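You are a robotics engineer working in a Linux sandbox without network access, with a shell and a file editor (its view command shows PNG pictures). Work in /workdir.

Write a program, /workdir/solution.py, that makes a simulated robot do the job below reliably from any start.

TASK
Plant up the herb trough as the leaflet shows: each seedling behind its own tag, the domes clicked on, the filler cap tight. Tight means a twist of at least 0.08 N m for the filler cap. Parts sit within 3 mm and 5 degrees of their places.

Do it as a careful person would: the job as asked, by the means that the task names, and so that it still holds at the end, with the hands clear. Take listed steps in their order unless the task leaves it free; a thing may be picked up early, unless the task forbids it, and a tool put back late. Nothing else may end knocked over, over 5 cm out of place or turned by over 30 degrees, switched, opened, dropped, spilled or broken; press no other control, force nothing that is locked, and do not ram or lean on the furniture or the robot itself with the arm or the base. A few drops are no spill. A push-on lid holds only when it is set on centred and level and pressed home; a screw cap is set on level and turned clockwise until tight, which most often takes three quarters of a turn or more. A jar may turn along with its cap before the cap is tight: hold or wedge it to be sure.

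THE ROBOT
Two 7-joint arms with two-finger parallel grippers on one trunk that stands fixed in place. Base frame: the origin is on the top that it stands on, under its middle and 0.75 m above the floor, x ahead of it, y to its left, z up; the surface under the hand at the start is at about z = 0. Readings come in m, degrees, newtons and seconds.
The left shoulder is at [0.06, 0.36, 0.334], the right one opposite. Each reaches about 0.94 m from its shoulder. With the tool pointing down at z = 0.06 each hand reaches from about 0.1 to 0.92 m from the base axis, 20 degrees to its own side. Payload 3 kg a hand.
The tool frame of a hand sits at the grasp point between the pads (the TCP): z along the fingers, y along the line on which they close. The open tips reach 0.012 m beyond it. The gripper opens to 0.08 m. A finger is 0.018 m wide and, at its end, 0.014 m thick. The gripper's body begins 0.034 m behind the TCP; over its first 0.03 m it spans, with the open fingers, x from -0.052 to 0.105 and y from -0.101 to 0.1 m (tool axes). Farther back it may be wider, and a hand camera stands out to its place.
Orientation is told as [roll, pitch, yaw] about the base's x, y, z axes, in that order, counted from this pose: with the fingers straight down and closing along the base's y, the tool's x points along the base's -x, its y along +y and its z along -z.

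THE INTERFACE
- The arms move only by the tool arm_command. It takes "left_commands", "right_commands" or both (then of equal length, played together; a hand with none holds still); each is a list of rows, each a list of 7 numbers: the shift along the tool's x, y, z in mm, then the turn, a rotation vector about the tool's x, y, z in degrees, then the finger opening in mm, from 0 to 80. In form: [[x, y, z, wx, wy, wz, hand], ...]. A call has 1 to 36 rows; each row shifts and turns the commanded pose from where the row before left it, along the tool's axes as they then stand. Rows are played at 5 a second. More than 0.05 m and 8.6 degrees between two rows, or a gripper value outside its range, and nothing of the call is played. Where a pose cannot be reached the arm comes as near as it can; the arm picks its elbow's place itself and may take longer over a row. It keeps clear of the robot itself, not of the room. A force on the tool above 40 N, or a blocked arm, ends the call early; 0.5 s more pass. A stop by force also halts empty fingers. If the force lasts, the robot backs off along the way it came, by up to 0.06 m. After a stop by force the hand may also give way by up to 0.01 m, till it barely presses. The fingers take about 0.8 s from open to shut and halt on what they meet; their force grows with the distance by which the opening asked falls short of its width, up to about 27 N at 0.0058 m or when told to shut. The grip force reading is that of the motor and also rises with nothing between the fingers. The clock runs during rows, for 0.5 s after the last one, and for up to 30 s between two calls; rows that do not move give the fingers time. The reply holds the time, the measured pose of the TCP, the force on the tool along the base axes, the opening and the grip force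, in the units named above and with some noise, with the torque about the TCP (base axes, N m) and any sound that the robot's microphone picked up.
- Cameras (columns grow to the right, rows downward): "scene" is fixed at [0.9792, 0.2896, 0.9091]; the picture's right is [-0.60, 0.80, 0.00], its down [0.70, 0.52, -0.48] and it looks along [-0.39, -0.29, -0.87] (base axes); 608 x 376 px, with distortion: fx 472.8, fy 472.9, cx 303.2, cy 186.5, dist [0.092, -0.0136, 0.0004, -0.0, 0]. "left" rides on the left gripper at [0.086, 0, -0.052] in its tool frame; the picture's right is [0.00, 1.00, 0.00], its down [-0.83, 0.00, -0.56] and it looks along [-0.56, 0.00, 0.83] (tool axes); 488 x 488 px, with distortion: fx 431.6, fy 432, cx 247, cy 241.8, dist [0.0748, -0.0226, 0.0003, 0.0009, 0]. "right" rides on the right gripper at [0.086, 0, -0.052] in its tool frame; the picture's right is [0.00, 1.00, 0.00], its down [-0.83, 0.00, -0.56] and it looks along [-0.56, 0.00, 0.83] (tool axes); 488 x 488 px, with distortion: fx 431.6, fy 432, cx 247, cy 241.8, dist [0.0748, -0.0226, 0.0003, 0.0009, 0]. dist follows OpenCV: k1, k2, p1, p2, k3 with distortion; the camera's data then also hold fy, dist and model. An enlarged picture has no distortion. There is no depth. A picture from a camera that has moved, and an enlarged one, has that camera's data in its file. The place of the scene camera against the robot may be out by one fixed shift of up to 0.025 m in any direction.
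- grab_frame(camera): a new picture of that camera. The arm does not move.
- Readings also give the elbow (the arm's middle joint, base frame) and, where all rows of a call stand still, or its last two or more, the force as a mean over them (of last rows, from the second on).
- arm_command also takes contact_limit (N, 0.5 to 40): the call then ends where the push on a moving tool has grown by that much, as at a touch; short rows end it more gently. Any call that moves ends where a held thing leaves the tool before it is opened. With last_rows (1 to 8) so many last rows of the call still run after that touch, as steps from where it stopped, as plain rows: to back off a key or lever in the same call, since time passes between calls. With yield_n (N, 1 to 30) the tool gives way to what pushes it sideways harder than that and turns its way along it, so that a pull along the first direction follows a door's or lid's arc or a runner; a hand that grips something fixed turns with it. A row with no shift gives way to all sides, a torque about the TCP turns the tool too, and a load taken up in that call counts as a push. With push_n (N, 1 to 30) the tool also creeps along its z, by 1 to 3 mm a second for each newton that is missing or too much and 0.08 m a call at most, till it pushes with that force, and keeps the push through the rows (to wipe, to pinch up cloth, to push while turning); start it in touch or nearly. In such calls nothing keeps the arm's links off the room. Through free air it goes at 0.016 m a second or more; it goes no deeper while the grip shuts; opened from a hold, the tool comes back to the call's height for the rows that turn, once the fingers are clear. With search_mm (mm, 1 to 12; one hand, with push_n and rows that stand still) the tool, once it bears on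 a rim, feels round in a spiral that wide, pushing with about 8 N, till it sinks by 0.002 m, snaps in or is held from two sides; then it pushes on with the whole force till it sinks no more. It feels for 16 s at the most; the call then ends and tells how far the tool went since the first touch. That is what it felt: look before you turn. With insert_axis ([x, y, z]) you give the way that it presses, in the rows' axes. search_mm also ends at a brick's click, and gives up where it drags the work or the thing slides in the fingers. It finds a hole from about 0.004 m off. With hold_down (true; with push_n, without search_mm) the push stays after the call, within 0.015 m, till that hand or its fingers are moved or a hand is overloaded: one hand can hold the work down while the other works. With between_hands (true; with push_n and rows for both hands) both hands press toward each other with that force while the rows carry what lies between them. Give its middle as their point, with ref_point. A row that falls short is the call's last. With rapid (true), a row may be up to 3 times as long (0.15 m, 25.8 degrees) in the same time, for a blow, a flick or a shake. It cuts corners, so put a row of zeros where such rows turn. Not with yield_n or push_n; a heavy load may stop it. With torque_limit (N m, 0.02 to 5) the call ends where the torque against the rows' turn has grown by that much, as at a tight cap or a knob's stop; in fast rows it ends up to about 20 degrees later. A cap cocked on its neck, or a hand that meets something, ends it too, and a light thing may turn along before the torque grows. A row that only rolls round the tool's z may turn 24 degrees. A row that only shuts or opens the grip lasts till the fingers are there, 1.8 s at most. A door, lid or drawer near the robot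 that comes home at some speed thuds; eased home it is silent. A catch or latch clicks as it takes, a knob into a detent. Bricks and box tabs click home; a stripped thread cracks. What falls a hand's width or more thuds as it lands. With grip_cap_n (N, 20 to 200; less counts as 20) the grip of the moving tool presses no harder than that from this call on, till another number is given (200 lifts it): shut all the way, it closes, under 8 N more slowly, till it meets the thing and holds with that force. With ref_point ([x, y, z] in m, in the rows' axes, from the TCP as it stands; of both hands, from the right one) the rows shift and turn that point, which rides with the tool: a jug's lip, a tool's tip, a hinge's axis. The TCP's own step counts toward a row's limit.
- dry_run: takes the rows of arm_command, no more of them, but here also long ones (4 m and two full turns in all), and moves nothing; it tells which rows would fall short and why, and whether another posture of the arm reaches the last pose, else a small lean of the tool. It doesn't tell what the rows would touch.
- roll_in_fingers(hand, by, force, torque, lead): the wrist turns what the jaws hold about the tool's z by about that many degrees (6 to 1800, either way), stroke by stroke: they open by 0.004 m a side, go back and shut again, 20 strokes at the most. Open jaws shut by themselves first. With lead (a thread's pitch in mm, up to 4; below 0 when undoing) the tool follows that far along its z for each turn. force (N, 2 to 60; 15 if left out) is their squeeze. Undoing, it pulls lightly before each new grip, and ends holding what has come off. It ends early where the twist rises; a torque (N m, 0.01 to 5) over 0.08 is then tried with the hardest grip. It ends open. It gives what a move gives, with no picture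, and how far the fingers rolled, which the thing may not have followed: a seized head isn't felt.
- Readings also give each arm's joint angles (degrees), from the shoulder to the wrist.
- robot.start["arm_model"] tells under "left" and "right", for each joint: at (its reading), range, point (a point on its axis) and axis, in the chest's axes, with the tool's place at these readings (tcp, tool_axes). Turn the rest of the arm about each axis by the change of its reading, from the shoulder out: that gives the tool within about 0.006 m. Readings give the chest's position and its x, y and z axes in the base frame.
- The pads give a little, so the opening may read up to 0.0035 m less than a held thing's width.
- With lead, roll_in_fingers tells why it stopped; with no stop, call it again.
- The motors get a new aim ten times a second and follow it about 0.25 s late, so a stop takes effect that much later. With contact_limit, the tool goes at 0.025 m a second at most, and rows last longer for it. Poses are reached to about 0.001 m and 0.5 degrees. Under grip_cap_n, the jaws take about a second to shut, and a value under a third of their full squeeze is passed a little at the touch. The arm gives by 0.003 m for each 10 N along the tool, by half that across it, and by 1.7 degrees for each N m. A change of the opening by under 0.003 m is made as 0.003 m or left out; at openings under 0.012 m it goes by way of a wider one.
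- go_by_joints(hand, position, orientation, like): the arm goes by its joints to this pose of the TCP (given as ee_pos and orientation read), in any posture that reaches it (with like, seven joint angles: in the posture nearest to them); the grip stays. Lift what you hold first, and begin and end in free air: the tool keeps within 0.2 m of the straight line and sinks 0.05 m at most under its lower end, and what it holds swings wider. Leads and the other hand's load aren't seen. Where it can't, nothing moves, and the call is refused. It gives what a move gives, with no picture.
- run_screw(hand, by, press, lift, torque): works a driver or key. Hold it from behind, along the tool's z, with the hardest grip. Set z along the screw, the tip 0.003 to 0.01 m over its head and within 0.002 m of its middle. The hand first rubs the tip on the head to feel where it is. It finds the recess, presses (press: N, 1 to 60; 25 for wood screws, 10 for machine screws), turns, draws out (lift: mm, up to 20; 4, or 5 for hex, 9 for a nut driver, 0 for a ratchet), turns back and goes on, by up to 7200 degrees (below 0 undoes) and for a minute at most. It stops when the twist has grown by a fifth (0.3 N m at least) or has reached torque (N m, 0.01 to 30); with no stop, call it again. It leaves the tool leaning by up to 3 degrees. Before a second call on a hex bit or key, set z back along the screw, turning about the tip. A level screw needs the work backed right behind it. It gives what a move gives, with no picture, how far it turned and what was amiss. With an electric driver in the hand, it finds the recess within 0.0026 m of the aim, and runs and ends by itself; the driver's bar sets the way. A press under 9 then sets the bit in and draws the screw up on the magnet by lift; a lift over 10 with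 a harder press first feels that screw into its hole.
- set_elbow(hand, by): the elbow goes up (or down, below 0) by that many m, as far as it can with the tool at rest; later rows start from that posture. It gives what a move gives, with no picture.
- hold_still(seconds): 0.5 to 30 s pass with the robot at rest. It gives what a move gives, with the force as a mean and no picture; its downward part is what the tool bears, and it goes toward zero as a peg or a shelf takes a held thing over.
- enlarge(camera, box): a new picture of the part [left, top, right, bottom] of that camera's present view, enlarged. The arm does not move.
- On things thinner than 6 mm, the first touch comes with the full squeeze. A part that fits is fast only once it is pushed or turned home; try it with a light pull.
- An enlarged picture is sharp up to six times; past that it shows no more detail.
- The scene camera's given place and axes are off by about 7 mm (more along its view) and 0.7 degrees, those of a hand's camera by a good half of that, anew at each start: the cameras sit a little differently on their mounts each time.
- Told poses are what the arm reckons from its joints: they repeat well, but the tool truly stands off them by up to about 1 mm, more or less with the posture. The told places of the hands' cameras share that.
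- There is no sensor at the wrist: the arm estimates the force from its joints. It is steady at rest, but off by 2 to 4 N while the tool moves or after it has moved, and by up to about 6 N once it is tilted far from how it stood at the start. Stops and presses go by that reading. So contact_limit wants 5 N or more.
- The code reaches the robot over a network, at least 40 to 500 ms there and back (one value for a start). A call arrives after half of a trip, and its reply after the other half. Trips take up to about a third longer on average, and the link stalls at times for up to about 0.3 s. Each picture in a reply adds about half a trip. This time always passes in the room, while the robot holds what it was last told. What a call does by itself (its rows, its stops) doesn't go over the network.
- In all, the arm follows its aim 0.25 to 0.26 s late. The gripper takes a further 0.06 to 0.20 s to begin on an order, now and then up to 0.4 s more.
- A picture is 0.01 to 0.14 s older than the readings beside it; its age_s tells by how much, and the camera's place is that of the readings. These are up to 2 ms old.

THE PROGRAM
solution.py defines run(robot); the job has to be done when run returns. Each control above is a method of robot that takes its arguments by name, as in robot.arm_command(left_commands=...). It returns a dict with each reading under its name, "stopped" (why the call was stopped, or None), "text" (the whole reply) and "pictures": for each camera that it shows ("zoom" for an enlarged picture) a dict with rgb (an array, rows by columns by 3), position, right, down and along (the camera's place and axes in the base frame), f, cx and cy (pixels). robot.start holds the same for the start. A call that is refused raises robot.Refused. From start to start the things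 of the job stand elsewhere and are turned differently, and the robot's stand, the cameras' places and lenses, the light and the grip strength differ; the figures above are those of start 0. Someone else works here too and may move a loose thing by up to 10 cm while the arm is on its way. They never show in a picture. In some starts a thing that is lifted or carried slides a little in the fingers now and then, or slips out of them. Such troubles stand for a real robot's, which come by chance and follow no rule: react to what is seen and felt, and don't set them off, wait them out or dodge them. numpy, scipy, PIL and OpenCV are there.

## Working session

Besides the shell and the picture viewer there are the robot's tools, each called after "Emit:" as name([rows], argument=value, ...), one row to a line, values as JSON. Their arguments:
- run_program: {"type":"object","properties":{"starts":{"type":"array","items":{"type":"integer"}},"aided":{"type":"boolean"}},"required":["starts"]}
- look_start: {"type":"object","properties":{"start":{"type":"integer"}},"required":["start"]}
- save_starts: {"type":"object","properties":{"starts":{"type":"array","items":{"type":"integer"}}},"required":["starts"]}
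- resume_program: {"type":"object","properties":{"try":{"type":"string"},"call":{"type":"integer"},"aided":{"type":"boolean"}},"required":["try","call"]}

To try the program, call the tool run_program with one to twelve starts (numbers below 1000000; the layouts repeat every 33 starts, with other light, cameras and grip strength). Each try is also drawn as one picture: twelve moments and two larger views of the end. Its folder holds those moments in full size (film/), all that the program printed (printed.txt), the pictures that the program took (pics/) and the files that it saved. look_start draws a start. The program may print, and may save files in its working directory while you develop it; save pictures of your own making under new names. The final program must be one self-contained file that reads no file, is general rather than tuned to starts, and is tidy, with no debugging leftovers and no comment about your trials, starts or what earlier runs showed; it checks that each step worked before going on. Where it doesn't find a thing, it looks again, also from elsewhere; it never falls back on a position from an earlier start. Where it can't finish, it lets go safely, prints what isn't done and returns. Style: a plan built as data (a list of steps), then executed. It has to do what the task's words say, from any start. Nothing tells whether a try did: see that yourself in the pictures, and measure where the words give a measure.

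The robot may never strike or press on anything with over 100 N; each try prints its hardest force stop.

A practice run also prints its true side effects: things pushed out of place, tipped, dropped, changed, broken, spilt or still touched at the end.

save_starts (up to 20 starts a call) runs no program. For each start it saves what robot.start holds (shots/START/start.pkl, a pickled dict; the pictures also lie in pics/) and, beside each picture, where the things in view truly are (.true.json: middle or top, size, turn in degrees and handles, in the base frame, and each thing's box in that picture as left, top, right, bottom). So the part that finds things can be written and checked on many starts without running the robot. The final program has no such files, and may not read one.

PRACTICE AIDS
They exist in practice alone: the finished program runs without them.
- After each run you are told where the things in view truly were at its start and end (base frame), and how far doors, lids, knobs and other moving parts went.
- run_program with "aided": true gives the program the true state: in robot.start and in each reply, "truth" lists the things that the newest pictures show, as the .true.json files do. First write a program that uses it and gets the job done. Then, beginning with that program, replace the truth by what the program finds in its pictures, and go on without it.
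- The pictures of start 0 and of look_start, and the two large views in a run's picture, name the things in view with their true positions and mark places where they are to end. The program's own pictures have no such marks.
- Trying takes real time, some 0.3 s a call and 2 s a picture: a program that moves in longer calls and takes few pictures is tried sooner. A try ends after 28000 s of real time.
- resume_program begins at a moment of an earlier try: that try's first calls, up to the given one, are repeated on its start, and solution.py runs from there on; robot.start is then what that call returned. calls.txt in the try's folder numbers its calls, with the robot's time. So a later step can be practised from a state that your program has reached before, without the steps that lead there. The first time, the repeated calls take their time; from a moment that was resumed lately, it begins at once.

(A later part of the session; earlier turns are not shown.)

```bash
cd /workdir && ls && wc -l src/*.py && cat build.sh && cat src/a_head.py src/b_shapes.py
```

```text
__pycache__
base0.py
build.sh
data
dev_collect.py
dev_wrap.py
ed.py
l2.sh
l3.py
lg.sh
m1.py
m2.py
m3.py
meas.py
ml.py
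mont.py
mv.py
pics
pv.py
res.sh
runs
shots
show.py
solution.py
src
src_022
start0
t1.py
t10.py
t11.py
t12.py
t13.py
t14.py
t15.py
t2.py
t3.py
t4.py
t5.py
t6.py
t7.py
t8.py
t9.py
t_lib.py
tab.py
tune.py
v
x_grip.py
x_press.py
  117 src/a_head.py
  151 src/b_shapes.py
  450 src/c_vision.py
  167 src/d_arm.py
  494 src/e_job.py
 1379 total
#!/bin/sh
# ./build.sh [dev]
cd /workdir
cat src/a_head.py src/b_shapes.py src/c_vision.py src/d_arm.py src/e_job.py > solution.py
[ "$1" = dev ] && cat dev_wrap.py $2 >> solution.py
python -m py_compile solution.py && wc -l solution.py
"""Plants up the herb trough: deck, filler cap, pots, seedlings, tags, domes.

Lengths are in mm, angles in degrees, poses are 4 x 4 matrices in the base frame.
Things are found by colour and located by fitting their edges in the hand cameras' pictures.
"""
import itertools
from contextlib import suppress
from dataclasses import dataclass, field
from functools import cached_property

import cv2
import numpy as np
from scipy.ndimage import gaussian_filter1d
from scipy.spatial import ConvexHull
from scipy.spatial.transform import Rotation


class Trouble(Exception):
    """A step did not go as it should."""


class Stuck(Trouble):
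    """A part did not go into its seat, and is still held."""


# ---------------------------------------------------------------- geometry

inv = np.linalg.inv
norm = np.linalg.norm
DOWN = np.diag([-1.0, 1.0, -1.0, 1.0])


def shift(x=0.0, y=0.0, z=0.0):
    pose = np.eye(4)
    pose[:3, 3] = x, y, z
    return pose


def turn(x=0.0, y=0.0, z=0.0):
    pose = np.eye(4)
    pose[:3, :3] = cv2.Rodrigues(np.radians([float(x), float(y), float(z)]))[0]
    return pose


def turn_of(pose):
    return Rotation.from_matrix(pose[:3, :3]).as_rotvec(degrees=True)


def carry(pose, points):
    return np.asarray(points, float) @ pose[:3, :3].T + pose[:3, 3]


def nudged(pose, step):
    """The pose shifted by step[:3] and turned about its own origin by step[3:]."""
    result = turn(*step[3:]) @ pose
    result[:3, 3] = pose[:3, 3] + step[:3]
    return result


def at_height(pose, z):
    return shift(z=z - pose[2, 3]) @ pose


def wrapped(angle):
    return (angle + 180.0) % 360.0 - 180.0


def heading(vector):
    return float(np.degrees(np.arctan2(vector[1], vector[0])))


def tilt_of(pose):
    return float(np.degrees(np.arccos(np.clip(pose[2, 2], -1, 1))))


def lean_and_yaw(pose):
    """Splits an orientation into a yaw and the lean (a rotation vector) that follows it."""
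    axis = np.array([-pose[1, 2], pose[0, 2] + 1e-12, 0.0])
    lean = axis / norm(axis) * tilt_of(pose)
    return lean, heading((turn(*-lean) @ pose)[:, 0])


def yaw_of(pose):
    return lean_and_yaw(pose)[1]


def upright(pose):
    return shift(*pose[:3, 3]) @ turn(z=yaw_of(pose))


def apart(a, b):
    """Distance between two poses as seen from above."""
    return float(norm(a[:2, 3] - b[:2, 3]))


def ring(radius, z, x=0.0, y=0.0, count=36):
    angles = np.linspace(0, 2 * np.pi, count, endpoint=False)
    return np.c_[x + radius * np.cos(angles), y + radius * np.sin(angles), np.full(count, z)]


def lathe(*profile, x=0.0, y=0.0):
    return np.vstack([ring(radius, z, x, y, 48) for radius, z in profile])


def box(xs, ys, zs):
    return np.array(list(itertools.product(xs, ys, zs)), float)


def frame(x, y, half_x, half_y, z):
    return np.array([[x - half_x, y - half_y, z], [x + half_x, y - half_y, z],
                     [x + half_x, y + half_y, z], [x - half_x, y + half_y, z]], float)


def span(low, high, step):
    return np.linspace(low, high, int(np.ceil((high - low) / step)) + 1)



# ---------------------------------------------------------------- shapes

def tint(usual, other=None):
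    """Weights of log red, green and blue whose sum drops by about 1 across a thing's outline.

    The other weights serve where the thing stands before a quite different background.
    """
    return np.array([usual, other or usual], float)


WHITE = tint((0.6, 0.3, 0.6))
DARK = tint((-0.6, -0.4, -0.2))
PEAT = tint((-1.0, -0.3, 0.0), (3.0, -1.0, -1.7))
TEAL = tint((-1.2, 0.4, 0.8))
BLUE = tint((-1.0, -0.3, 1.3))
GLASS = tint((-6.0, 1.5, 0.7))
MINT = tint((-2.5, 4.0, -1.5), (-1.0, 2.0, 0.0))
GREEN = tint((-1.5, 2.0, -0.5))
YELLOW = tint((0.0, 2.0, -1.6))
PURPLE = tint((0.0, -2.0, 1.7))


class Solid:
    """A convex piece of a thing; with a tint, its silhouette is looked for in pictures."""

    def __init__(self, points, tint=None):
        hull = ConvexHull(points)
        self.points, self.tint = points[hull.vertices], tint
        self.faces = np.unique(hull.equations.round(4), axis=0)
        self.triangles = points[hull.simplices]

    def entry(self, eye, points, margin):
        """Where each sight line enters, in mm beyond its point; infinite where it misses."""
        lines = points - eye
        rate = lines @ self.faces[:, :3].T + 1e-9
        share = (margin - self.faces[:, :3] @ eye - self.faces[:, 3]) / rate
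        enter = np.where(rate < 0, share, 0).max(axis=1)
        leave = np.where(rate > 0, share, np.inf).min(axis=1)
        return np.where(enter < leave, (enter - 1) * norm(lines, axis=1), np.inf)

    def skin(self, spacing):
        """Points spread over the surface."""
        found = []
        for a, b, c in self.triangles:
            shares = span(0, 1, spacing / max(norm(b - a), norm(c - a)))
            u, v = (grid.ravel() for grid in np.meshgrid(shares, shares))
            found.append((a + np.outer(u, b - a) + np.outer(v, c - a))[u + v < 1.001])
        found = np.vstack(found)
        return found[np.unique((found / spacing).round(), axis=0, return_index=True)[1]]


@dataclass
class Loop:
    """A closed edge, with the tint inside it."""
    points: np.ndarray
    tint: np.ndarray
    wall: float = 0.0  # depth of the wall that drops from it: outside it, or (below 0) inside
    owner: Solid = None


@dataclass(eq=False)
class Shape:
    """The form and look of one kind of thing, about its own origin with z up."""
    solids: list  # the first one bears its paint
    marks: list = field(default_factory=list)  # edges other than silhouettes

    def __post_init__(self):
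        self.corners = np.vstack([solid.points for solid in self.solids])
        self.middle = (self.corners.min(axis=0) + self.corners.max(axis=0)) / 2
        self.radius = norm(self.corners - self.middle, axis=1).max()

    @cached_property
    def skin(self):
        return np.vstack([solid.skin(max(3.0, self.radius / 25)) for solid in self.solids])


HOLES = {"basil": -90.0, "chive": -20.0, "red kale": 50.0}
HOLE_Y, SOCKET_Y, NECK_X = 8.0, -38.0, 108.0
DECK_LEVEL = 60.0

TROUGH = Shape([Solid(np.vstack([box((-136, 136), (-52, 52), (0, 62)),
                                 box((-138, 138), (-52, 52), (2, 60)),
                                 box((-136, 136), (-54, 54), (2, 60))]), TEAL)])
LEAFLET = Shape([Solid(np.vstack([frame(0, 0, 210, 96, 0), frame(0, 0, 210, 2, 265)]), WHITE)])
DECK = Shape(
    [Solid(box((-132, 132), (-48, 48), (-4, 0))), Solid(box((12.5, 17.5), (-12, 28), (0, 18))),
     Solid(lathe((11, 0), (11, 10.2), x=NECK_X, y=HOLE_Y)),
     *(Solid(box((x - 7.5, x + 7.5), (-43, -33), (0, 8))) for x in HOLES.values())],
    [Loop(frame(0, 0, 132, 48, 0), WHITE, 4), Loop(ring(7.85, 10.2, NECK_X, HOLE_Y), -WHITE, -4),
     *(Loop(ring(21.6, 0, x, HOLE_Y), -WHITE, -4) for x in HOLES.values()),
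     *(Loop(frame(x, SOCKET_Y, 4.5, 2, 8), -WHITE, -4) for x in HOLES.values())])
CAP = Shape([Solid(lathe((14.6, 0), (14.6, 16)), BLUE)])
POT = Shape([Solid(lathe((28.5, 38.5), (28.5, 42.2)), DARK),
             Solid(lathe((24.8, 42.2), (23.8, 53)), DARK),
             Solid(lathe((16.5, 0), (20.2, 38.5)), DARK)],
            [Loop(ring(19.6, 53), 3 * DARK, -2)])
SEEDLING = Shape([Solid(lathe((6, 37), (13, 50), (12, 63))),
                  Solid(lathe((13.5, 0), (16.5, 6), (16.5, 37)), PEAT)])
PINCHED = Shape([Solid(solid.points * (1, 0.91, 1), solid.tint) for solid in SEEDLING.solids])
DOME = Shape([Solid(lathe((6.7, 69.7), (6.7, 83)), MINT),
              Solid(lathe((25.5, 8), (27.3, 49), (24.8, 59), (18, 65.5), (6.7, 69.7)), GLASS),
              Solid(lathe((27.3, 0), (27.8, 1), (27.8, 8)), GLASS)])
RACK = Shape([Solid(box((-10, 10), (-8, 8), (-1, 18)))])


def tag_shape(colour, *more):
    faces = (-1.4, 1.4)
    plate = np.vstack([box((-20, 20), faces, (19.3, 37)), box((-19, 19), faces, (18.3, 38))])
    return Shape([Solid(plate, colour), Solid(box((-4, 4), faces, (0, 18.3)), colour), *more])


# A paint is a range of log(red / green), log(blue / green) and lightness against the picture's.
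PAINTS = {
    "white": ((-0.14, -0.2, 0.12), (0.13, 0.12, 3)), "paper": ((-0.14, -0.19, -0.4), (0.1, 0.1, 3)),
    "teal": ((-2, -0.2, -3), (-0.12, 0.25, 3)), "blue": ((-2, 0.12, -3), (-0.08, 2, 3)),
    "black": ((-0.12, -0.2, -3), (0.1, 0.1, -0.3)), "mint": ((-0.4, -0.36, 0.15), (0.0, 0.03, 3)),
    "green": ((-2, -3, -3), (-0.3, -0.45, 3)), "olive": ((-0.33, -3, -3), (-0.03, -0.5, 3)),
    "purple": ((0.15, 0.12, -3), (2, 2, 3)), "yellow": ((-0.08, -3, -0.6), (0.36, -0.7, 3)),
    "lime": ((-2, -3, -3), (-0.12, -0.35, 3)),
}


@dataclass(eq=False)
class Kind:
    """What a sort of thing looks like."""
    name: str
    shape: Shape
    paint: str
    level: float  # height on the thing at which its paint shows
    patch: float = 0.0  # radius of that patch of paint; none for the large oblong things
    standing: Shape = None  # its shape where it stands in a rack


KINDS = {kind.name: kind for kind in [
    Kind("trough", TROUGH, "teal", 62), Kind("deck", DECK, "white", 0),
    Kind("leaflet", LEAFLET, "paper", 0), Kind("filler cap", CAP, "blue", 12, 15),
    Kind("pot", POT, "black", 42, 28), Kind("dome", DOME, "mint", 77, 7),
    *(Kind(f"{herb} seedling", SEEDLING, paint, 52, 12)
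      for herb, paint in zip(HOLES, ("green", "olive", "purple"))),
    *(Kind(f"{herb} tag", tag_shape(colour), paint, 32, 12, tag_shape(colour, *RACK.solids))
      for herb, paint, colour in zip(HOLES, ("lime", "yellow", "purple"), (GREEN, YELLOW, PURPLE))),
]}


@dataclass(eq=False)
class Thing:
    kind: Kind
    shape: Shape
    pose: np.ndarray = None  # None while it is not known where the thing is
    state: str = "loose"  # or "held", "seated" or "fixed"
```

```bash
cd /workdir && cat src/c_vision.py
```

```text
# ---------------------------------------------------------------- pictures

def camera_pose(picture):
    pose = shift(*(1000 * np.asarray(picture["position"])))
    axes = np.column_stack([picture["right"], picture["down"], picture["along"]])
    pose[:3, :3] = Rotation.from_matrix(axes).as_matrix()
    return pose


def sampled(image, pixels):
    """The image's values at a table of pixel positions."""
    return cv2.remap(image, pixels.astype(np.float32), None, cv2.INTER_LINEAR,
                     borderMode=cv2.BORDER_REPLICATE)


class View:
    """One picture of a hand camera."""

    def __init__(self, picture, trim, fingers):
        self.picture, self.fingers = picture, fingers
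        self.rgb = picture["rgb"].astype(np.float32) + 12
        self.log = np.log(self.rgb)
        self.told = camera_pose(picture)
        self.pose = self.told @ trim
        self.eye = self.pose[:3, 3]
        self.slopes = {}

    def project(self, points, camera=None):
        local = carry(inv(self.pose if camera is None else camera), points)
        x, y = np.clip(local[:, :2] / np.maximum(local[:, 2:], 1.0), -9, 9).T
        lens = self.picture
        k1, k2, p1, p2, k3 = lens.get("dist", np.zeros(5))
        r2 = np.minimum(x * x + y * y, 1.0)
        bulge = 1 + r2 * (k1 + r2 * (k2 + r2 * k3)) + 2 * p1 * y + 2 * p2 * x
        return np.c_[lens["cx"] + lens["f"] * (x * bulge + p2 * r2),
                     lens["cy"] + lens.get("fy", lens["f"]) * (y * bulge + p1 * r2)]

    def onto(self, pixels, height):
        """The points at that height which show at these pixels."""
        lens = self.picture
        flat = (np.reshape(pixels, (-1, 1, 2)) - (lens["cx"], lens["cy"])) / lens["f"]
        flat = cv2.undistortPoints(flat, np.eye(3), lens.get("dist"))[:, 0]
        lines = np.c_[flat, np.ones(len(flat))] @ self.pose[:3, :3].T
        return self.eye + lines * (height - self.eye[2]) / np.minimum(lines[:, 2:], -0.05)

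    @cached_property
    def colours(self):
        """Each pixel's paint values; the wood's yellow tells how washed out the picture is."""
        soft = cv2.GaussianBlur(self.log, (0, 0), 0.8)
        hues, light = soft[..., ::2] - soft[..., 1:2], soft.mean(axis=2)
        vividness = np.clip(np.percentile(hues[..., 1], 15) / -0.4, 0.7, 1.1)
        return np.dstack([hues / vividness, light - np.median(light)])

    def painted(self, paint):
        """1 where the picture has that paint, else 0."""
        return cv2.inRange(self.colours, *np.array(PAINTS[paint], float)) & 1

    def scale(self, point):
        """Pixels for each mm at that point."""
        return self.picture["f"] / max(carry(inv(self.pose), point)[2], 60.0)

    def off_axis(self, point):
        x, y, z = carry(inv(self.pose), point)
        return heading((z, np.hypot(x, y)))

    def shows(self, points, others=()):
        """Which points lie in the picture, hidden neither by the fingers nor by other things."""
        pixels = self.project(points)
        free = ((pixels > 4) & (pixels < np.array(self.rgb.shape[1::-1]) - 5)).all(axis=1)
        for finger in self.fingers:
            free &= finger.entry(self.eye, points, 0.0) > 0
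        for other in others:
            back = inv(other.pose)
            eye, local = carry(back, self.eye), carry(back, points)
            lines = (local - eye) / norm(local - eye, axis=1, keepdims=True)
            near = norm(np.cross(lines, other.shape.middle - eye), axis=1) < other.shape.radius
            for solid in other.shape.solids if near.any() else ():
                free[near] &= solid.entry(eye, local[near], 1.5) > -5
        return free

    def slope(self, blur):
        """Steps of the log colours across columns and rows, at that blur."""
        if blur not in self.slopes:
            soft = cv2.GaussianBlur(self.log, (0, 0), blur) * 2.5 * np.hypot(blur, 1)
            self.slopes[blur] = [np.gradient(soft, axis=a).astype(np.float32) for a in (1, 0)]
        return self.slopes[blur]


class Outline:
    """Points along the edges that a shape at some pose should show in a view."""

    def __init__(self, view, shape, pose, others):
        self.view, self.scale = view, view.scale(carry(pose, shape.middle))
        loops = list(shape.marks)
        for solid in shape.solids:
            if solid.tint is not None:
                pixels = view.project(carry(pose, solid.points)).astype(np.float32)
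                rim = cv2.convexHull(pixels, returnPoints=False).ravel()
                loops.append(Loop(solid.points[rim], solid.tint, owner=solid))
        spacing = np.clip(shape.radius * self.scale / 22, 2.0, 7.0)
        parts = [self.along(shape, pose, spacing / (3 if loop.tint is MINT else 1), loop)
                 for loop in loops]
        points, normals, tints, doubts = (np.concatenate(column) for column in zip(*parts))
        shown = view.shows(carry(pose, points), others)
        self.seen = float(shown.sum() / max(len(shown), 1))
        self.points, self.normals, self.tints = points[shown], normals[shown], tints[shown]
        self.doubts = doubts[shown]
        self.pixels = view.project(carry(pose, self.points))
        self.found, self.contrast = self.pixels, np.zeros(len(self.points))

    def along(self, shape, pose, spacing, loop):
        """Points on a loop, with outward normals, tints and the width of wall seen beside them."""
        def project(points):
            return self.view.project(carry(pose, points))

        pixels = project(loop.points)
        sides = np.roll(pixels, -1, axis=0) - pixels
        edges = np.roll(loop.points, -1, axis=0) - loop.points
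        lengths = np.minimum(norm(sides, axis=1), 2 * self.scale * norm(edges, axis=1)) + 1e-6
        stations = np.interp(np.arange(spacing / 2, lengths.sum(), spacing),
                             np.r_[0, lengths.cumsum()], np.arange(len(pixels) + 1))
        index = stations.astype(int)
        points = loop.points[index] + (stations - index)[:, None] * edges[index]
        ahead = project(points + 1e-3 * edges[index]) - project(points)
        sense = np.sign(np.sum(pixels[:, 0] * sides[:, 1] - pixels[:, 1] * sides[:, 0]))
        normals = sense * ahead[:, ::-1] * (1, -1) / (norm(ahead, axis=1, keepdims=True) + 1e-12)
        wall = project(points - (0, 0, loop.wall)) - project(points)
        doubts = np.sum(wall * normals, axis=1).clip(0, None) / self.scale + 0.4 * (loop.tint is GLASS)
        eye, free = carry(inv(pose), self.view.eye), np.ones(len(points), bool)
        for solid in shape.solids:
            if solid is not loop.owner:
                entry = solid.entry(eye, points, -0.2)
                free &= np.isinf(entry) if solid.tint is loop.tint else entry > 0
        return points[free], normals[free], np.tile(loop.tint, (free.sum(), 1, 1)), doubts[free]

    def slide(self, reach):
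        """Matches the outline as a whole, at its best shift within that many mm."""
        if len(self.points) < 8:
            return 0.0
        blur = int(np.ceil(reach * self.scale / 9))
        steps = np.arange(-9, 10) * reach * self.scale / 9
        shifts = np.array([s for s in itertools.product(steps, steps) if norm(s) <= steps[-1]])
        drops = 0
        for slope, normal in zip(self.view.slope(blur), self.normals.T):
            values = sampled(slope, self.pixels[:, None] + shifts)
            drops = drops - values @ (self.tints * normal[:, None, None]).swapaxes(1, 2)
        merits = np.tanh(2 * np.maximum(drops[..., 0], drops[..., 1])).clip(-0.3, None).mean(axis=0)
        self.found = self.pixels + shifts[merits.argmax()]
        self.contrast = np.ones(len(self.points))
        return float(merits.max())

    def snap(self, reach):
        """Matches each point to the best edge within that many mm across the outline."""
        reach = max(2.0, reach * self.scale)
        across = np.arange(-2 * int(reach + 4), 2 * int(reach + 4) + 1) / 2
        grid = self.pixels[:, None] + across[:, None] * self.normals[:, None]
        sideways = (self.normals[:, ::-1] * (1, -1))[:, None]
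        colours = sum(sampled(self.view.rgb, grid + k * sideways) for k in (-1, 0, 1))
        slopes = gaussian_filter1d(colours, 2, axis=1, order=1) / colours.mean(1, keepdims=True)
        drops = (-7 * slopes @ self.tints.swapaxes(1, 2)).max(axis=2)
        before, here, after = drops[:, :-2], drops[:, 1:-1], drops[:, 2:]
        across = across[1:-1]
        peaks = (here > before) & (here >= after) & (here > 0) & (abs(across) <= reach)
        merits = peaks * np.tanh(2 * here) * np.exp(-(across / reach) ** 2)
        best = np.arange(len(here)), merits.argmax(axis=1)
        bend = np.minimum(before - 2 * here + after, -1e-6)
        offsets = np.where(peaks, across + (before - after) / bend / 4, 0)[best]
        self.found = self.pixels + offsets[:, None] * self.normals
        self.contrast = (peaks * here)[best]

    def misses(self, pose, camera=None):
        """How far each point lies from its match, in mm."""
        pixels = self.view.project(carry(pose, self.points), camera)
        return np.sum((pixels - self.found) * self.normals, axis=1) / self.scale

    def weights(self, misses, reach):
        """Weak and stray matches count less, and one outline counts like a dozen measurements."""
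        trust = np.clip(self.contrast / 0.4, 0, 1) ** 2
        trust = trust / (1 + (misses / max(reach / 3, 0.6 / self.scale)) ** 2)
        return np.sqrt(trust * 12 / max(len(trust), 60)) / (0.1 + 0.15 / self.scale + self.doubts / 2)

    def agreement(self, pose, camera=None):
        """The share of the outline that lies on a clear edge, with all its sides counted alike."""
        close = abs(self.misses(pose, camera)) < 0.4 + 0.7 / self.scale + self.doubts
        sides = np.round(np.arctan2(*self.normals.T) * 4 / np.pi).astype(int) % 8
        shares = 1 / (np.bincount(sides)[sides] + len(sides) / 10)
        return float(np.average(close * np.clip(self.contrast / 0.2 - 0.6, 0, 1), weights=shares))


def leeway(position, angle, axes=np.eye(4), pivot=(0, 0, 0)):
    """Weighs a pose's change: how far its pivot may be off along and about each of the axes."""
    sigmas = np.r_[np.broadcast_to(position, 3), np.broadcast_to(angle, 3)]
    lever = np.eye(6)
    lever[:3, 3:] = np.radians(np.cross(np.eye(3), pivot)).T
    return np.kron(np.eye(2), axes[:3, :3].T) @ lever / sigmas[:, None]


def descend(misses, weights, prior, start, rounds=4):
    """Robust Gauss-Newton steps on misses(x), with x drawn toward zero by the prior."""
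    x = np.array(start, float)
    for _ in range(rounds):
        now = misses(x)
        rates = np.column_stack([(misses(x + 0.01 * e) - now) / 0.01 for e in np.eye(len(x))])
        w = weights(now)
        x -= np.linalg.lstsq(np.vstack([rates * w[:, None], prior]), np.r_[now * w, prior @ x],
                             rcond=None)[0]
    return x


@dataclass
class Sighting:
    shape: Shape
    pose: np.ndarray
    outline: Outline
    score: float = 0.0


def score_of(sighting):
    return sighting.score


def fit(view, shape, guess, prior, others=(), reach=0.0):
    """The pose near the guess at which the shape's edges lie best on those in the picture."""
    x, pose = np.zeros(6), guess
    for match, span_mm in [(Outline.slide, reach)] * bool(reach) + [
            (Outline.snap, mm) for mm in (3.0, 2.0, 1.2, 0.8)]:
        outline = Outline(view, shape, pose, others)
        if len(outline.points) < 8:
            return Sighting(shape, guess, outline)
        match(outline, span_mm)
        loose = 9 * span_mm if match is Outline.slide else span_mm
        x = descend(lambda step: outline.misses(nudged(guess, step)),
                    lambda misses: outline.weights(misses, loose), prior, x, 3)
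        pose = nudged(guess, x)
    return Sighting(shape, pose, outline, outline.agreement(pose))


def fit_afresh(view, shape, guess, prior, others, reach):
    """The best fit from several depths, for a guess that may be well off."""
    ray = (guess[:3, 3] - view.eye) / norm(guess[:3, 3] - view.eye)
    depths = (0, -9, 9) if shape.radius > 100 else (0,)
    roughs = [fit(view, shape, shift(*depth * ray) @ guess, prior, others, reach) for depth in depths]
    return max((fit(view, shape, rough.pose, prior, others) for rough in roughs), key=score_of)


def camera_trim(sightings):
    """The camera's offset from its told place, and the pose, that best explain the sightings."""
    outlines, first = [sighting.outline for sighting in sightings], sightings[0].pose
    cuts = np.cumsum([len(outline.points) for outline in outlines])[:-1]

    def misses(x):
        return np.concatenate([outline.misses(nudged(first, x[:6]),
                                              outline.view.told @ nudged(np.eye(4), x[6:]))
                               for outline in outlines])

    def weights(values):
        return np.concatenate([outline.weights(part, reach)
                               for outline, part in zip(outlines, np.split(values, cuts))])

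    x, prior = np.zeros(12), np.diag(1 / np.array([30] * 6 + [4, 4, 8] + [0.5] * 3))
    for reach in (100, 3, 1):
        x = descend(misses, weights, prior, x)
    pose, trim = nudged(first, x[:6]), nudged(np.eye(4), x[6:])
    if min(outline.agreement(pose, outline.view.told @ trim) for outline in outlines) < 0.55:
        raise Trouble("the views of the deck do not agree")
    return trim, pose


# ---------------------------------------------------------------- finding things

FLOOR = 5.0  # height of the trays' floors above the table


def rested(shape, pose):
    """The pose set straight if it nearly is, and moved until the thing touches the ground."""
    if shape is DECK:
        return pose
    pose = upright(pose) if tilt_of(pose) < 10 else pose
    return shift(z=FLOOR * (shape is not TROUGH) - carry(pose, shape.corners)[:, 2].min()) @ pose


def resting_leeway(shape, pose):
    """How a loose thing may be placed, given the way in which it rests."""
    if shape is DECK:
        return leeway(20, 8)
    if shape is TROUGH:
        return leeway((15, 15, 3), (0.1, 0.1, 10))
    if tilt_of(pose) > 45:
        return leeway((15, 15, 4), (0.5, 7, 15), turn(z=heading(pose[:, 2])))
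    return leeway((15, 15, 0.15 if RACK.solids[0] in shape.solids else 3), (0.7, 0.7, 10))


def oblong_guesses(view, kind):
    """Poses that put a corner of the thing on a corner of a large area of its paint."""
    base = 20.0 if kind.shape is DECK else 0.0
    scale = view.picture["f"] / (view.eye[2] - base - kind.level)
    mask = cv2.morphologyEx(view.painted(kind.paint), cv2.MORPH_OPEN, np.ones((3, 3)))
    mask = cv2.morphologyEx(mask, cv2.MORPH_CLOSE, np.ones((5, 5)))
    half = kind.shape.corners.max(axis=0)
    for contour in cv2.findContours(mask, cv2.RETR_EXTERNAL, cv2.CHAIN_APPROX_SIMPLE)[0]:
        if cv2.contourArea(cv2.convexHull(contour)) < 6000 * scale ** 2:
            continue
        corners = view.onto(cv2.approxPolyDP(contour, 3, True), base + kind.level)
        guesses = []
        for a, b in zip(corners, np.roll(corners, -1, axis=0)):
            for quarter in range(4) if norm(b - a) > 60 else ():
                along, across = half[quarter % 2], half[1 - quarter % 2]
                guesses += [(kind.shape, shift(*end[:2], base) @ turn(z=heading(b - a))
                             @ shift(way * along, across) @ turn(z=90 * quarter))
                            for end, way in ((a, 1), (b, -1))]
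        yield guesses


def patch_guesses(view, kind, others):
    """For each patch of the thing's paint, the ways in which it could stand or lie there."""
    size = kind.patch * view.picture["f"] / (view.eye[2] - kind.level)
    mask = view.painted(kind.paint).astype(np.float32)
    bumps = cv2.GaussianBlur(mask, (0, 0), 0.7 * size) - cv2.GaussianBlur(mask, (0, 0), 1.6 * size)
    peaks = np.argwhere((bumps > 0.03) & (bumps == cv2.dilate(bumps, np.ones((int(2 * size),) * 2))))
    edges = cv2.GaussianBlur(np.hypot(*view.slope(2)).max(axis=2), (0, 0), size)
    peaks = sorted(map(tuple, peaks), key=lambda peak: -bumps[peak] * edges[peak] ** 2)
    if kind.standing:
        rests = [(kind.standing, shift(z=6) @ turn(z=yaw)) for yaw in range(0, 180, 15)]
        fallen = shift(z=FLOOR + 1.5) @ turn(y=90) @ turn(z=90)
    else:
        rests = [(kind.shape, shift(z=FLOOR))]
        fallen = shift(z=FLOOR + kind.shape.corners[:, 0].max()) @ turn(y=90)
    rests += [(kind.shape, turn(z=yaw) @ fallen) for yaw in range(0, 360, 20)]
    for peak in peaks[:10]:
        guesses = []
        for shape, rest in rests:
            mark = carry(rest, [0, 0, kind.level])
            guesses.append((shape, shift(*(view.onto(peak[::-1], mark[2])[0] - mark)) @ rest))
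        if view.shows(carry(guesses[0][1], [[0, 0, kind.level]]), others)[0]:
            yield guesses


def overlap(a, b):
    """Whether the middle of either thing lies within the other's bounds."""
    for one, other in ((a, b), (b, a)):
        middle = carry(inv(other.pose) @ one.pose, one.shape.middle) - other.shape.middle
        if np.all(abs(middle) < other.shape.corners.max(axis=0) - other.shape.middle + 4):
            return True
    return False


def paint_share(sighting, kind):
    """How much of the part that should bear the kind's paint does so."""
    view = sighting.outline.view
    pixels = view.project(carry(sighting.pose, sighting.shape.solids[0].points))
    area = np.zeros(view.rgb.shape[:2], np.uint8)
    cv2.fillConvexPoly(area, cv2.convexHull(pixels.round().astype(np.int32)), 1)
    return float((area & view.painted(kind.paint)).sum() / max(area.sum(), 1))


def credit(sighting, kind):
    """How much speaks for a new sighting; 0 if it is not to be believed."""
    outline, paint = sighting.outline, paint_share(sighting, kind)
    clear = outline.normals[outline.contrast > 0.2]
    cornered = np.linalg.eigvalsh(clear.T @ clear)[0] > (1.5 if kind.standing else 4)
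    least = 0.75 if kind.patch else 0.1 if kind.shape is LEAFLET else 0.45
    if sighting.score < 0.62 or outline.seen < least or paint < 0.1 or not cornered:
        return 0.0
    return sighting.score + 0.3 * outline.seen + 0.5 * paint


def search(view, kind, others):
    """Believable sightings of that kind in a picture taken from above, with their credit."""
    def promise(guess):
        outline = Outline(view, *guess, ())
        return outline.slide(reach) * min(1.0, 0.5 + outline.seen)

    reach, found = 9.0 if kind.patch else 14.0, []
    for guesses in patch_guesses(view, kind, others) if kind.patch else oblong_guesses(view, kind):
        tries = []
        for shape, pose in sorted(guesses, key=promise)[-3:]:
            pose = fit(view, shape, pose, resting_leeway(shape, pose), others, reach).pose
            tries.append(fit(view, shape, pose, resting_leeway(shape, pose), others))
        found += [(credit(sighting, kind), kind, sighting) for sighting in tries]
    return [entry for entry in found if entry[0]]


class Scene:
    """What is known of the things on the table."""

    def __init__(self):
        self.things = [Thing(kind, kind.shape) for kind in KINDS.values()
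                       for _ in range(len(HOLES) if kind.name in ("pot", "dome") else 1)]
        self.trough, self.deck, self.leaflet = self.things[:3]
        self.spots = []  # where round things have stood, so the ground is flat

    def known(self, *but):
        return [thing for thing in self.things if thing.pose is not None and thing not in but]

    def missing(self):
        return [thing for thing in self.things if thing.pose is None]

    def obstacles(self, *but):
        return np.vstack([np.empty((0, 3))] + [carry(thing.pose, thing.shape.skin)
                                               for thing in self.known(*but)])

    def put(self, thing, pose):
        """Notes a thing's pose; the seated deck takes along all that is seated."""
        if thing is self.deck and thing.state == "seated":
            for rider in self.known(thing):
                if rider.state == "seated" or rider is self.trough:
                    rider.pose = pose @ inv(thing.pose) @ rider.pose
        thing.pose = pose

    def vacate(self, thing):
        """Notes what a thing leaves behind as it is picked up: its rack, or a flat spot."""
        if thing.shape is thing.kind.standing:
            self.things.append(Thing(thing.kind, RACK, thing.pose, "fixed"))
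            thing.shape = thing.kind.shape
        elif thing.shape is not DECK and tilt_of(thing.pose) < 5 and thing.pose[2, 3] < 10:
            self.spots.append(thing.pose[:3, 3])

    def free_spots(self, thing):
        around = self.obstacles(thing)
        return [spot for spot in self.spots if norm((around - spot)[:, :2], axis=1).min() > 42]

    def follow(self, view, thing):
        """Looks for a loose thing where it was last seen."""
        guess = rested(thing.shape, thing.pose)
        return fit_afresh(view, thing.shape, guess, resting_leeway(thing.shape, guess),
                          self.known(thing), reach=14)

    def take_in(self, *views):
        """Checks on the loose things that these pictures show, and finds missing ones."""
        seen = set()
        for view, thing in itertools.product(views, self.things):
            if thing.pose is not None and thing.state == "loose" and thing is not self.leaflet:
                sighting = self.follow(view, thing)
                if sighting.outline.seen > 0.8 and credit(sighting, thing.kind):
                    thing.pose = sighting.pose
                    seen.add(thing)
                elif sighting.outline.seen > 0.8 and view.off_axis(thing.pose[:3, 3]) < 20:
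                    thing.pose = None
        for small in (False, True):
            kinds = [kind for kind in KINDS.values() if bool(kind.patch) == small
                     and any(thing.kind is kind for thing in self.missing())]
            found = [entry for view in views for kind in kinds
                     for entry in search(view, kind, self.known())]
            for _, kind, sighting in sorted(found, key=lambda entry: -entry[0]):
                thing = next((thing for thing in self.missing() if thing.kind is kind), None)
                if thing and not any(overlap(sighting, other) for other in self.known()):
                    thing.shape, thing.pose = sighting.shape, sighting.pose
                    seen.add(thing)
        return seen
```

```bash
cd /workdir && cat src/d_arm.py
```

```text
# ---------------------------------------------------------------- arms

WRIST_MIDDLE = {"left": -45.0, "right": 45.0}
WRIST_SWING = 150.0
STRETCH = (235.0, 712.0)


def finger_points(width, side, margin):
    y = np.array([-margin, 14 + margin, 25 + margin]) + width / 2
    return np.vstack([box((-9 - margin, 9 + margin), side * y[:2], (12 + margin,)),
                      box((-11 - margin, 11 + margin), side * y[::2], (-22, -34))])


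def hand_boxes(width):
    """Low and high corners of boxes round the fingers, gripper, camera and wrist (tool frame)."""
    y = width / 2
    fingers = [np.sort([(-9, side * y, top), (9, side * (y + thick), bottom)], axis=0)
               for side in (-1, 1) for thick, top, bottom in ((14, 12, -6), (19, -6, -14),
                                                              (25, -14, -34))]
    return [*fingers, [(-21, -103, -110), (21, 103, -34)], [(-52, -18, -110), (-28, 18, -45)],
            [(21, -22, -110), (112, 22, -48)], [(-65, -65, -290), (65, 65, -110)]]


def clearance(pose, boxes, obstacles):
    """Least distance from these boxes of a hand at that pose to the obstacles, up to 30 mm."""
    points = carry(inv(pose), obstacles)
    points = points[np.all((points > np.min(boxes, axis=(0, 1)) - 30)
                           & (points < np.max(boxes, axis=(0, 1)) + 30), axis=1)]
    gaps = [np.maximum(low - points, points - high) for low, high in np.array(boxes)]
    return min((norm(gap.clip(0, None), axis=1) + gap.max(axis=1).clip(None, 0)).min(initial=30.0)
               for gap in gaps)


class Arm:
    """One arm with its gripper and camera."""

    def __init__(self, robot, side):
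        self.robot, self.side = robot, side
        self.read(robot.start)
        self.opening = 80.0
        self.shoulder = 1000 * np.add(robot.start["chest position"],
                                      robot.start["arm_model"][side]["point"][0])
        self.rest = shift(400, 1.55 * self.shoulder[1], 360) @ DOWN
        self.mount = inv(self.pose) @ camera_pose(robot.start["pictures"][side])
        self.trim = None  # how the camera truly sits against its told place
        self.load, self.grasp = None, None  # the held thing, and its pose in the tool frame
        self.origin = None  # where it was taken from

    def read(self, reply):
        roll, pitch, yaw = reply[self.side + "_orientation"]
        self.pose = (shift(*(1000 * np.array(reply[self.side + "_ee_pos"])))
                     @ turn(z=yaw) @ turn(y=pitch) @ turn(x=roll) @ DOWN)
        self.force = np.array(reply[self.side + "_contact_force"])
        self.width = 1000 * reply[self.side + "_grip_width"]
        self.stopped = reply["stopped"] or ""
        self.text = reply["text"]

    def look(self):
        picture = self.robot.grab_frame(camera=self.side)["pictures"][self.side]
        self.pose = camera_pose(picture) @ inv(self.mount)
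        if self.load:
            self.load.pose = self.pose @ self.grasp
        margin, trim = (7.0, np.eye(4)) if self.trim is None else (0.7, self.trim)
        fingers = [Solid(carry(self.pose, finger_points(self.width, side, margin)))
                   for side in (-1, 1)]
        return View(picture, trim, fingers)

    def azimuth(self, pose):
        return heading(pose[:3, 3] - self.shoulder)

    def facing(self, place, yaw, pitch, distance):
        """The tool pose from which the camera looks at that place."""
        tool = turn(z=yaw) @ turn(y=pitch) @ DOWN
        return shift(*(place[:3, 3] - carry(tool @ self.mount, [0, 0, distance]))) @ tool

    def wrist(self, pose):
        """Where the wrist's middle joint is."""
        axis, homeward = pose[:3, 2], (self.shoulder - pose[:3, 3]) * (1, 1, 0)
        aside = homeward - (homeward @ axis) * axis
        return carry(pose, [0, 0, -207]) + 88 * aside / norm(aside)

    def wrist_turn(self, pose):
        """Roughly how far the last joint stands from the middle of its range."""
        return wrapped(yaw_of(pose @ DOWN) - self.azimuth(pose) - WRIST_MIDDLE[self.side])

    def strain(self, pose):
        """0 for a pose that is easy to reach, 1 or more at the arm's limits."""
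        to_shoulder = self.shoulder - carry(pose, [0, 0, -207])
        along = to_shoulder @ pose[:3, 2]
        stretch = np.hypot(along, norm(to_shoulder - along * pose[:3, 2]) - 88)
        return max(abs(2 * (stretch - STRETCH[0]) / np.ptp(STRETCH) - 1) ** 4,
                   (self.wrist_turn(pose) / WRIST_SWING) ** 2)

    def between(self, start, goal, step, ease=False):
        """Poses on the way to the goal, turning the way round that the wrist allows."""
        leans = [lean_and_yaw(pose @ DOWN)[0] for pose in (start, goal)]
        yaws = [self.wrist_turn(pose) + self.azimuth(pose) + WRIST_MIDDLE[self.side]
                for pose in (start, goal)]
        way = goal[:3, 3] - start[:3, 3]
        angle = abs(yaws[1] - yaws[0]) + norm(leans[1] - leans[0])
        rows = max(norm(way) / step, angle / min(8.0, step), 1e-3)
        shares = np.linspace(0, 1, int(np.ceil(rows * (np.pi / 2 if ease else 1))) + 1)[1:]
        if ease:
            shares = (1 - np.cos(np.pi * shares)) / 2
        return [shift(*(start[:3, 3] + s * way)) @ turn(*(leans[0] + s * (leans[1] - leans[0])))
                @ turn(z=yaws[0] + s * (yaws[1] - yaws[0])) @ DOWN for s in shares]

    def route(self, goals, step, ease=False):
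        """Poses through the goals; the last lies whole mm and half degrees away, as the arm moves."""
        last = goals[-1]
        whole = np.r_[(last - self.pose)[:3, 3].round(), (2 * turn_of(last @ inv(self.pose))).round() / 2]
        poses = [self.pose]
        for goal in [*goals[:-1], nudged(self.pose, whole)]:
            poses += self.between(poses[-1], goal, step, ease)
        return poses[1:]

    def commands(self, start, poses):
        steps = [inv(a) @ b for a, b in zip([start, *poses], poses)]
        rows = [[*map(float, step[:3, 3]), *map(float, turn_of(step)), self.opening] for step in steps]
        return {self.side + "_commands": rows}

    def can_reach(self, *goals):
        poses = [self.pose]
        for goal in goals:
            poses += self.between(poses[-1], goal, 40.0)[::-3][::-1]
        return "fall short" not in self.robot.dry_run(**self.commands(self.pose, poses[1:]))["text"]

    def play(self, poses, **options):
        """Goes through these poses, until something stops the arm."""
        poses = [self.pose, *poses]
        for first in range(0, len(poses) - 1, 36):
            commands = self.commands(poses[first], poses[first + 1:first + 37])
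            self.read(self.robot.arm_command(**commands, **options))
            if self.stopped:
                break

    def move(self, *goals):
        """Moves through free air."""
        for _ in range(2):
            route = self.route(goals, 30.0 if self.load else 45.0, ease=True)
            self.play(route + route[-1:])
            goals, off = goals[-1:], inv(self.pose) @ goals[-1]
            if self.stopped or norm(off[:3, 3]) > 20 or norm(turn_of(off)) > 6:
                raise Trouble(self.stopped or f"the {self.side} hand fell short of its goal")
            if norm(off[:3, 3]) < 5 and norm(turn_of(off)) < 2:
                break

    def lower(self, goal, step, limit):
        """Moves slowly, and tells whether a push of so many newtons ended the move."""
        self.play(self.route([goal], step), contact_limit=limit)
        return bool(self.stopped)

    def jiggle(self, reach, swing, force):
        """Presses lightly while circling and twisting a little, so that a part finds its way in."""
        shares = np.linspace(0, 1, 36)
        sizes = np.minimum(1.3 * shares, 5 * (1 - shares))
        self.play([self.pose @ shift(size * reach * np.cos(angle), size * reach * np.sin(angle))
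                   @ turn(z=size * swing * np.sin(0.6 * angle))
                   for size, angle in zip(sizes, 7 * np.pi * shares)], push_n=force)

    def grip(self, opening):
        self.opening = float(opening)
        self.play([self.pose] * 3)
        if self.stopped:
            self.play([self.pose] * 3)
```

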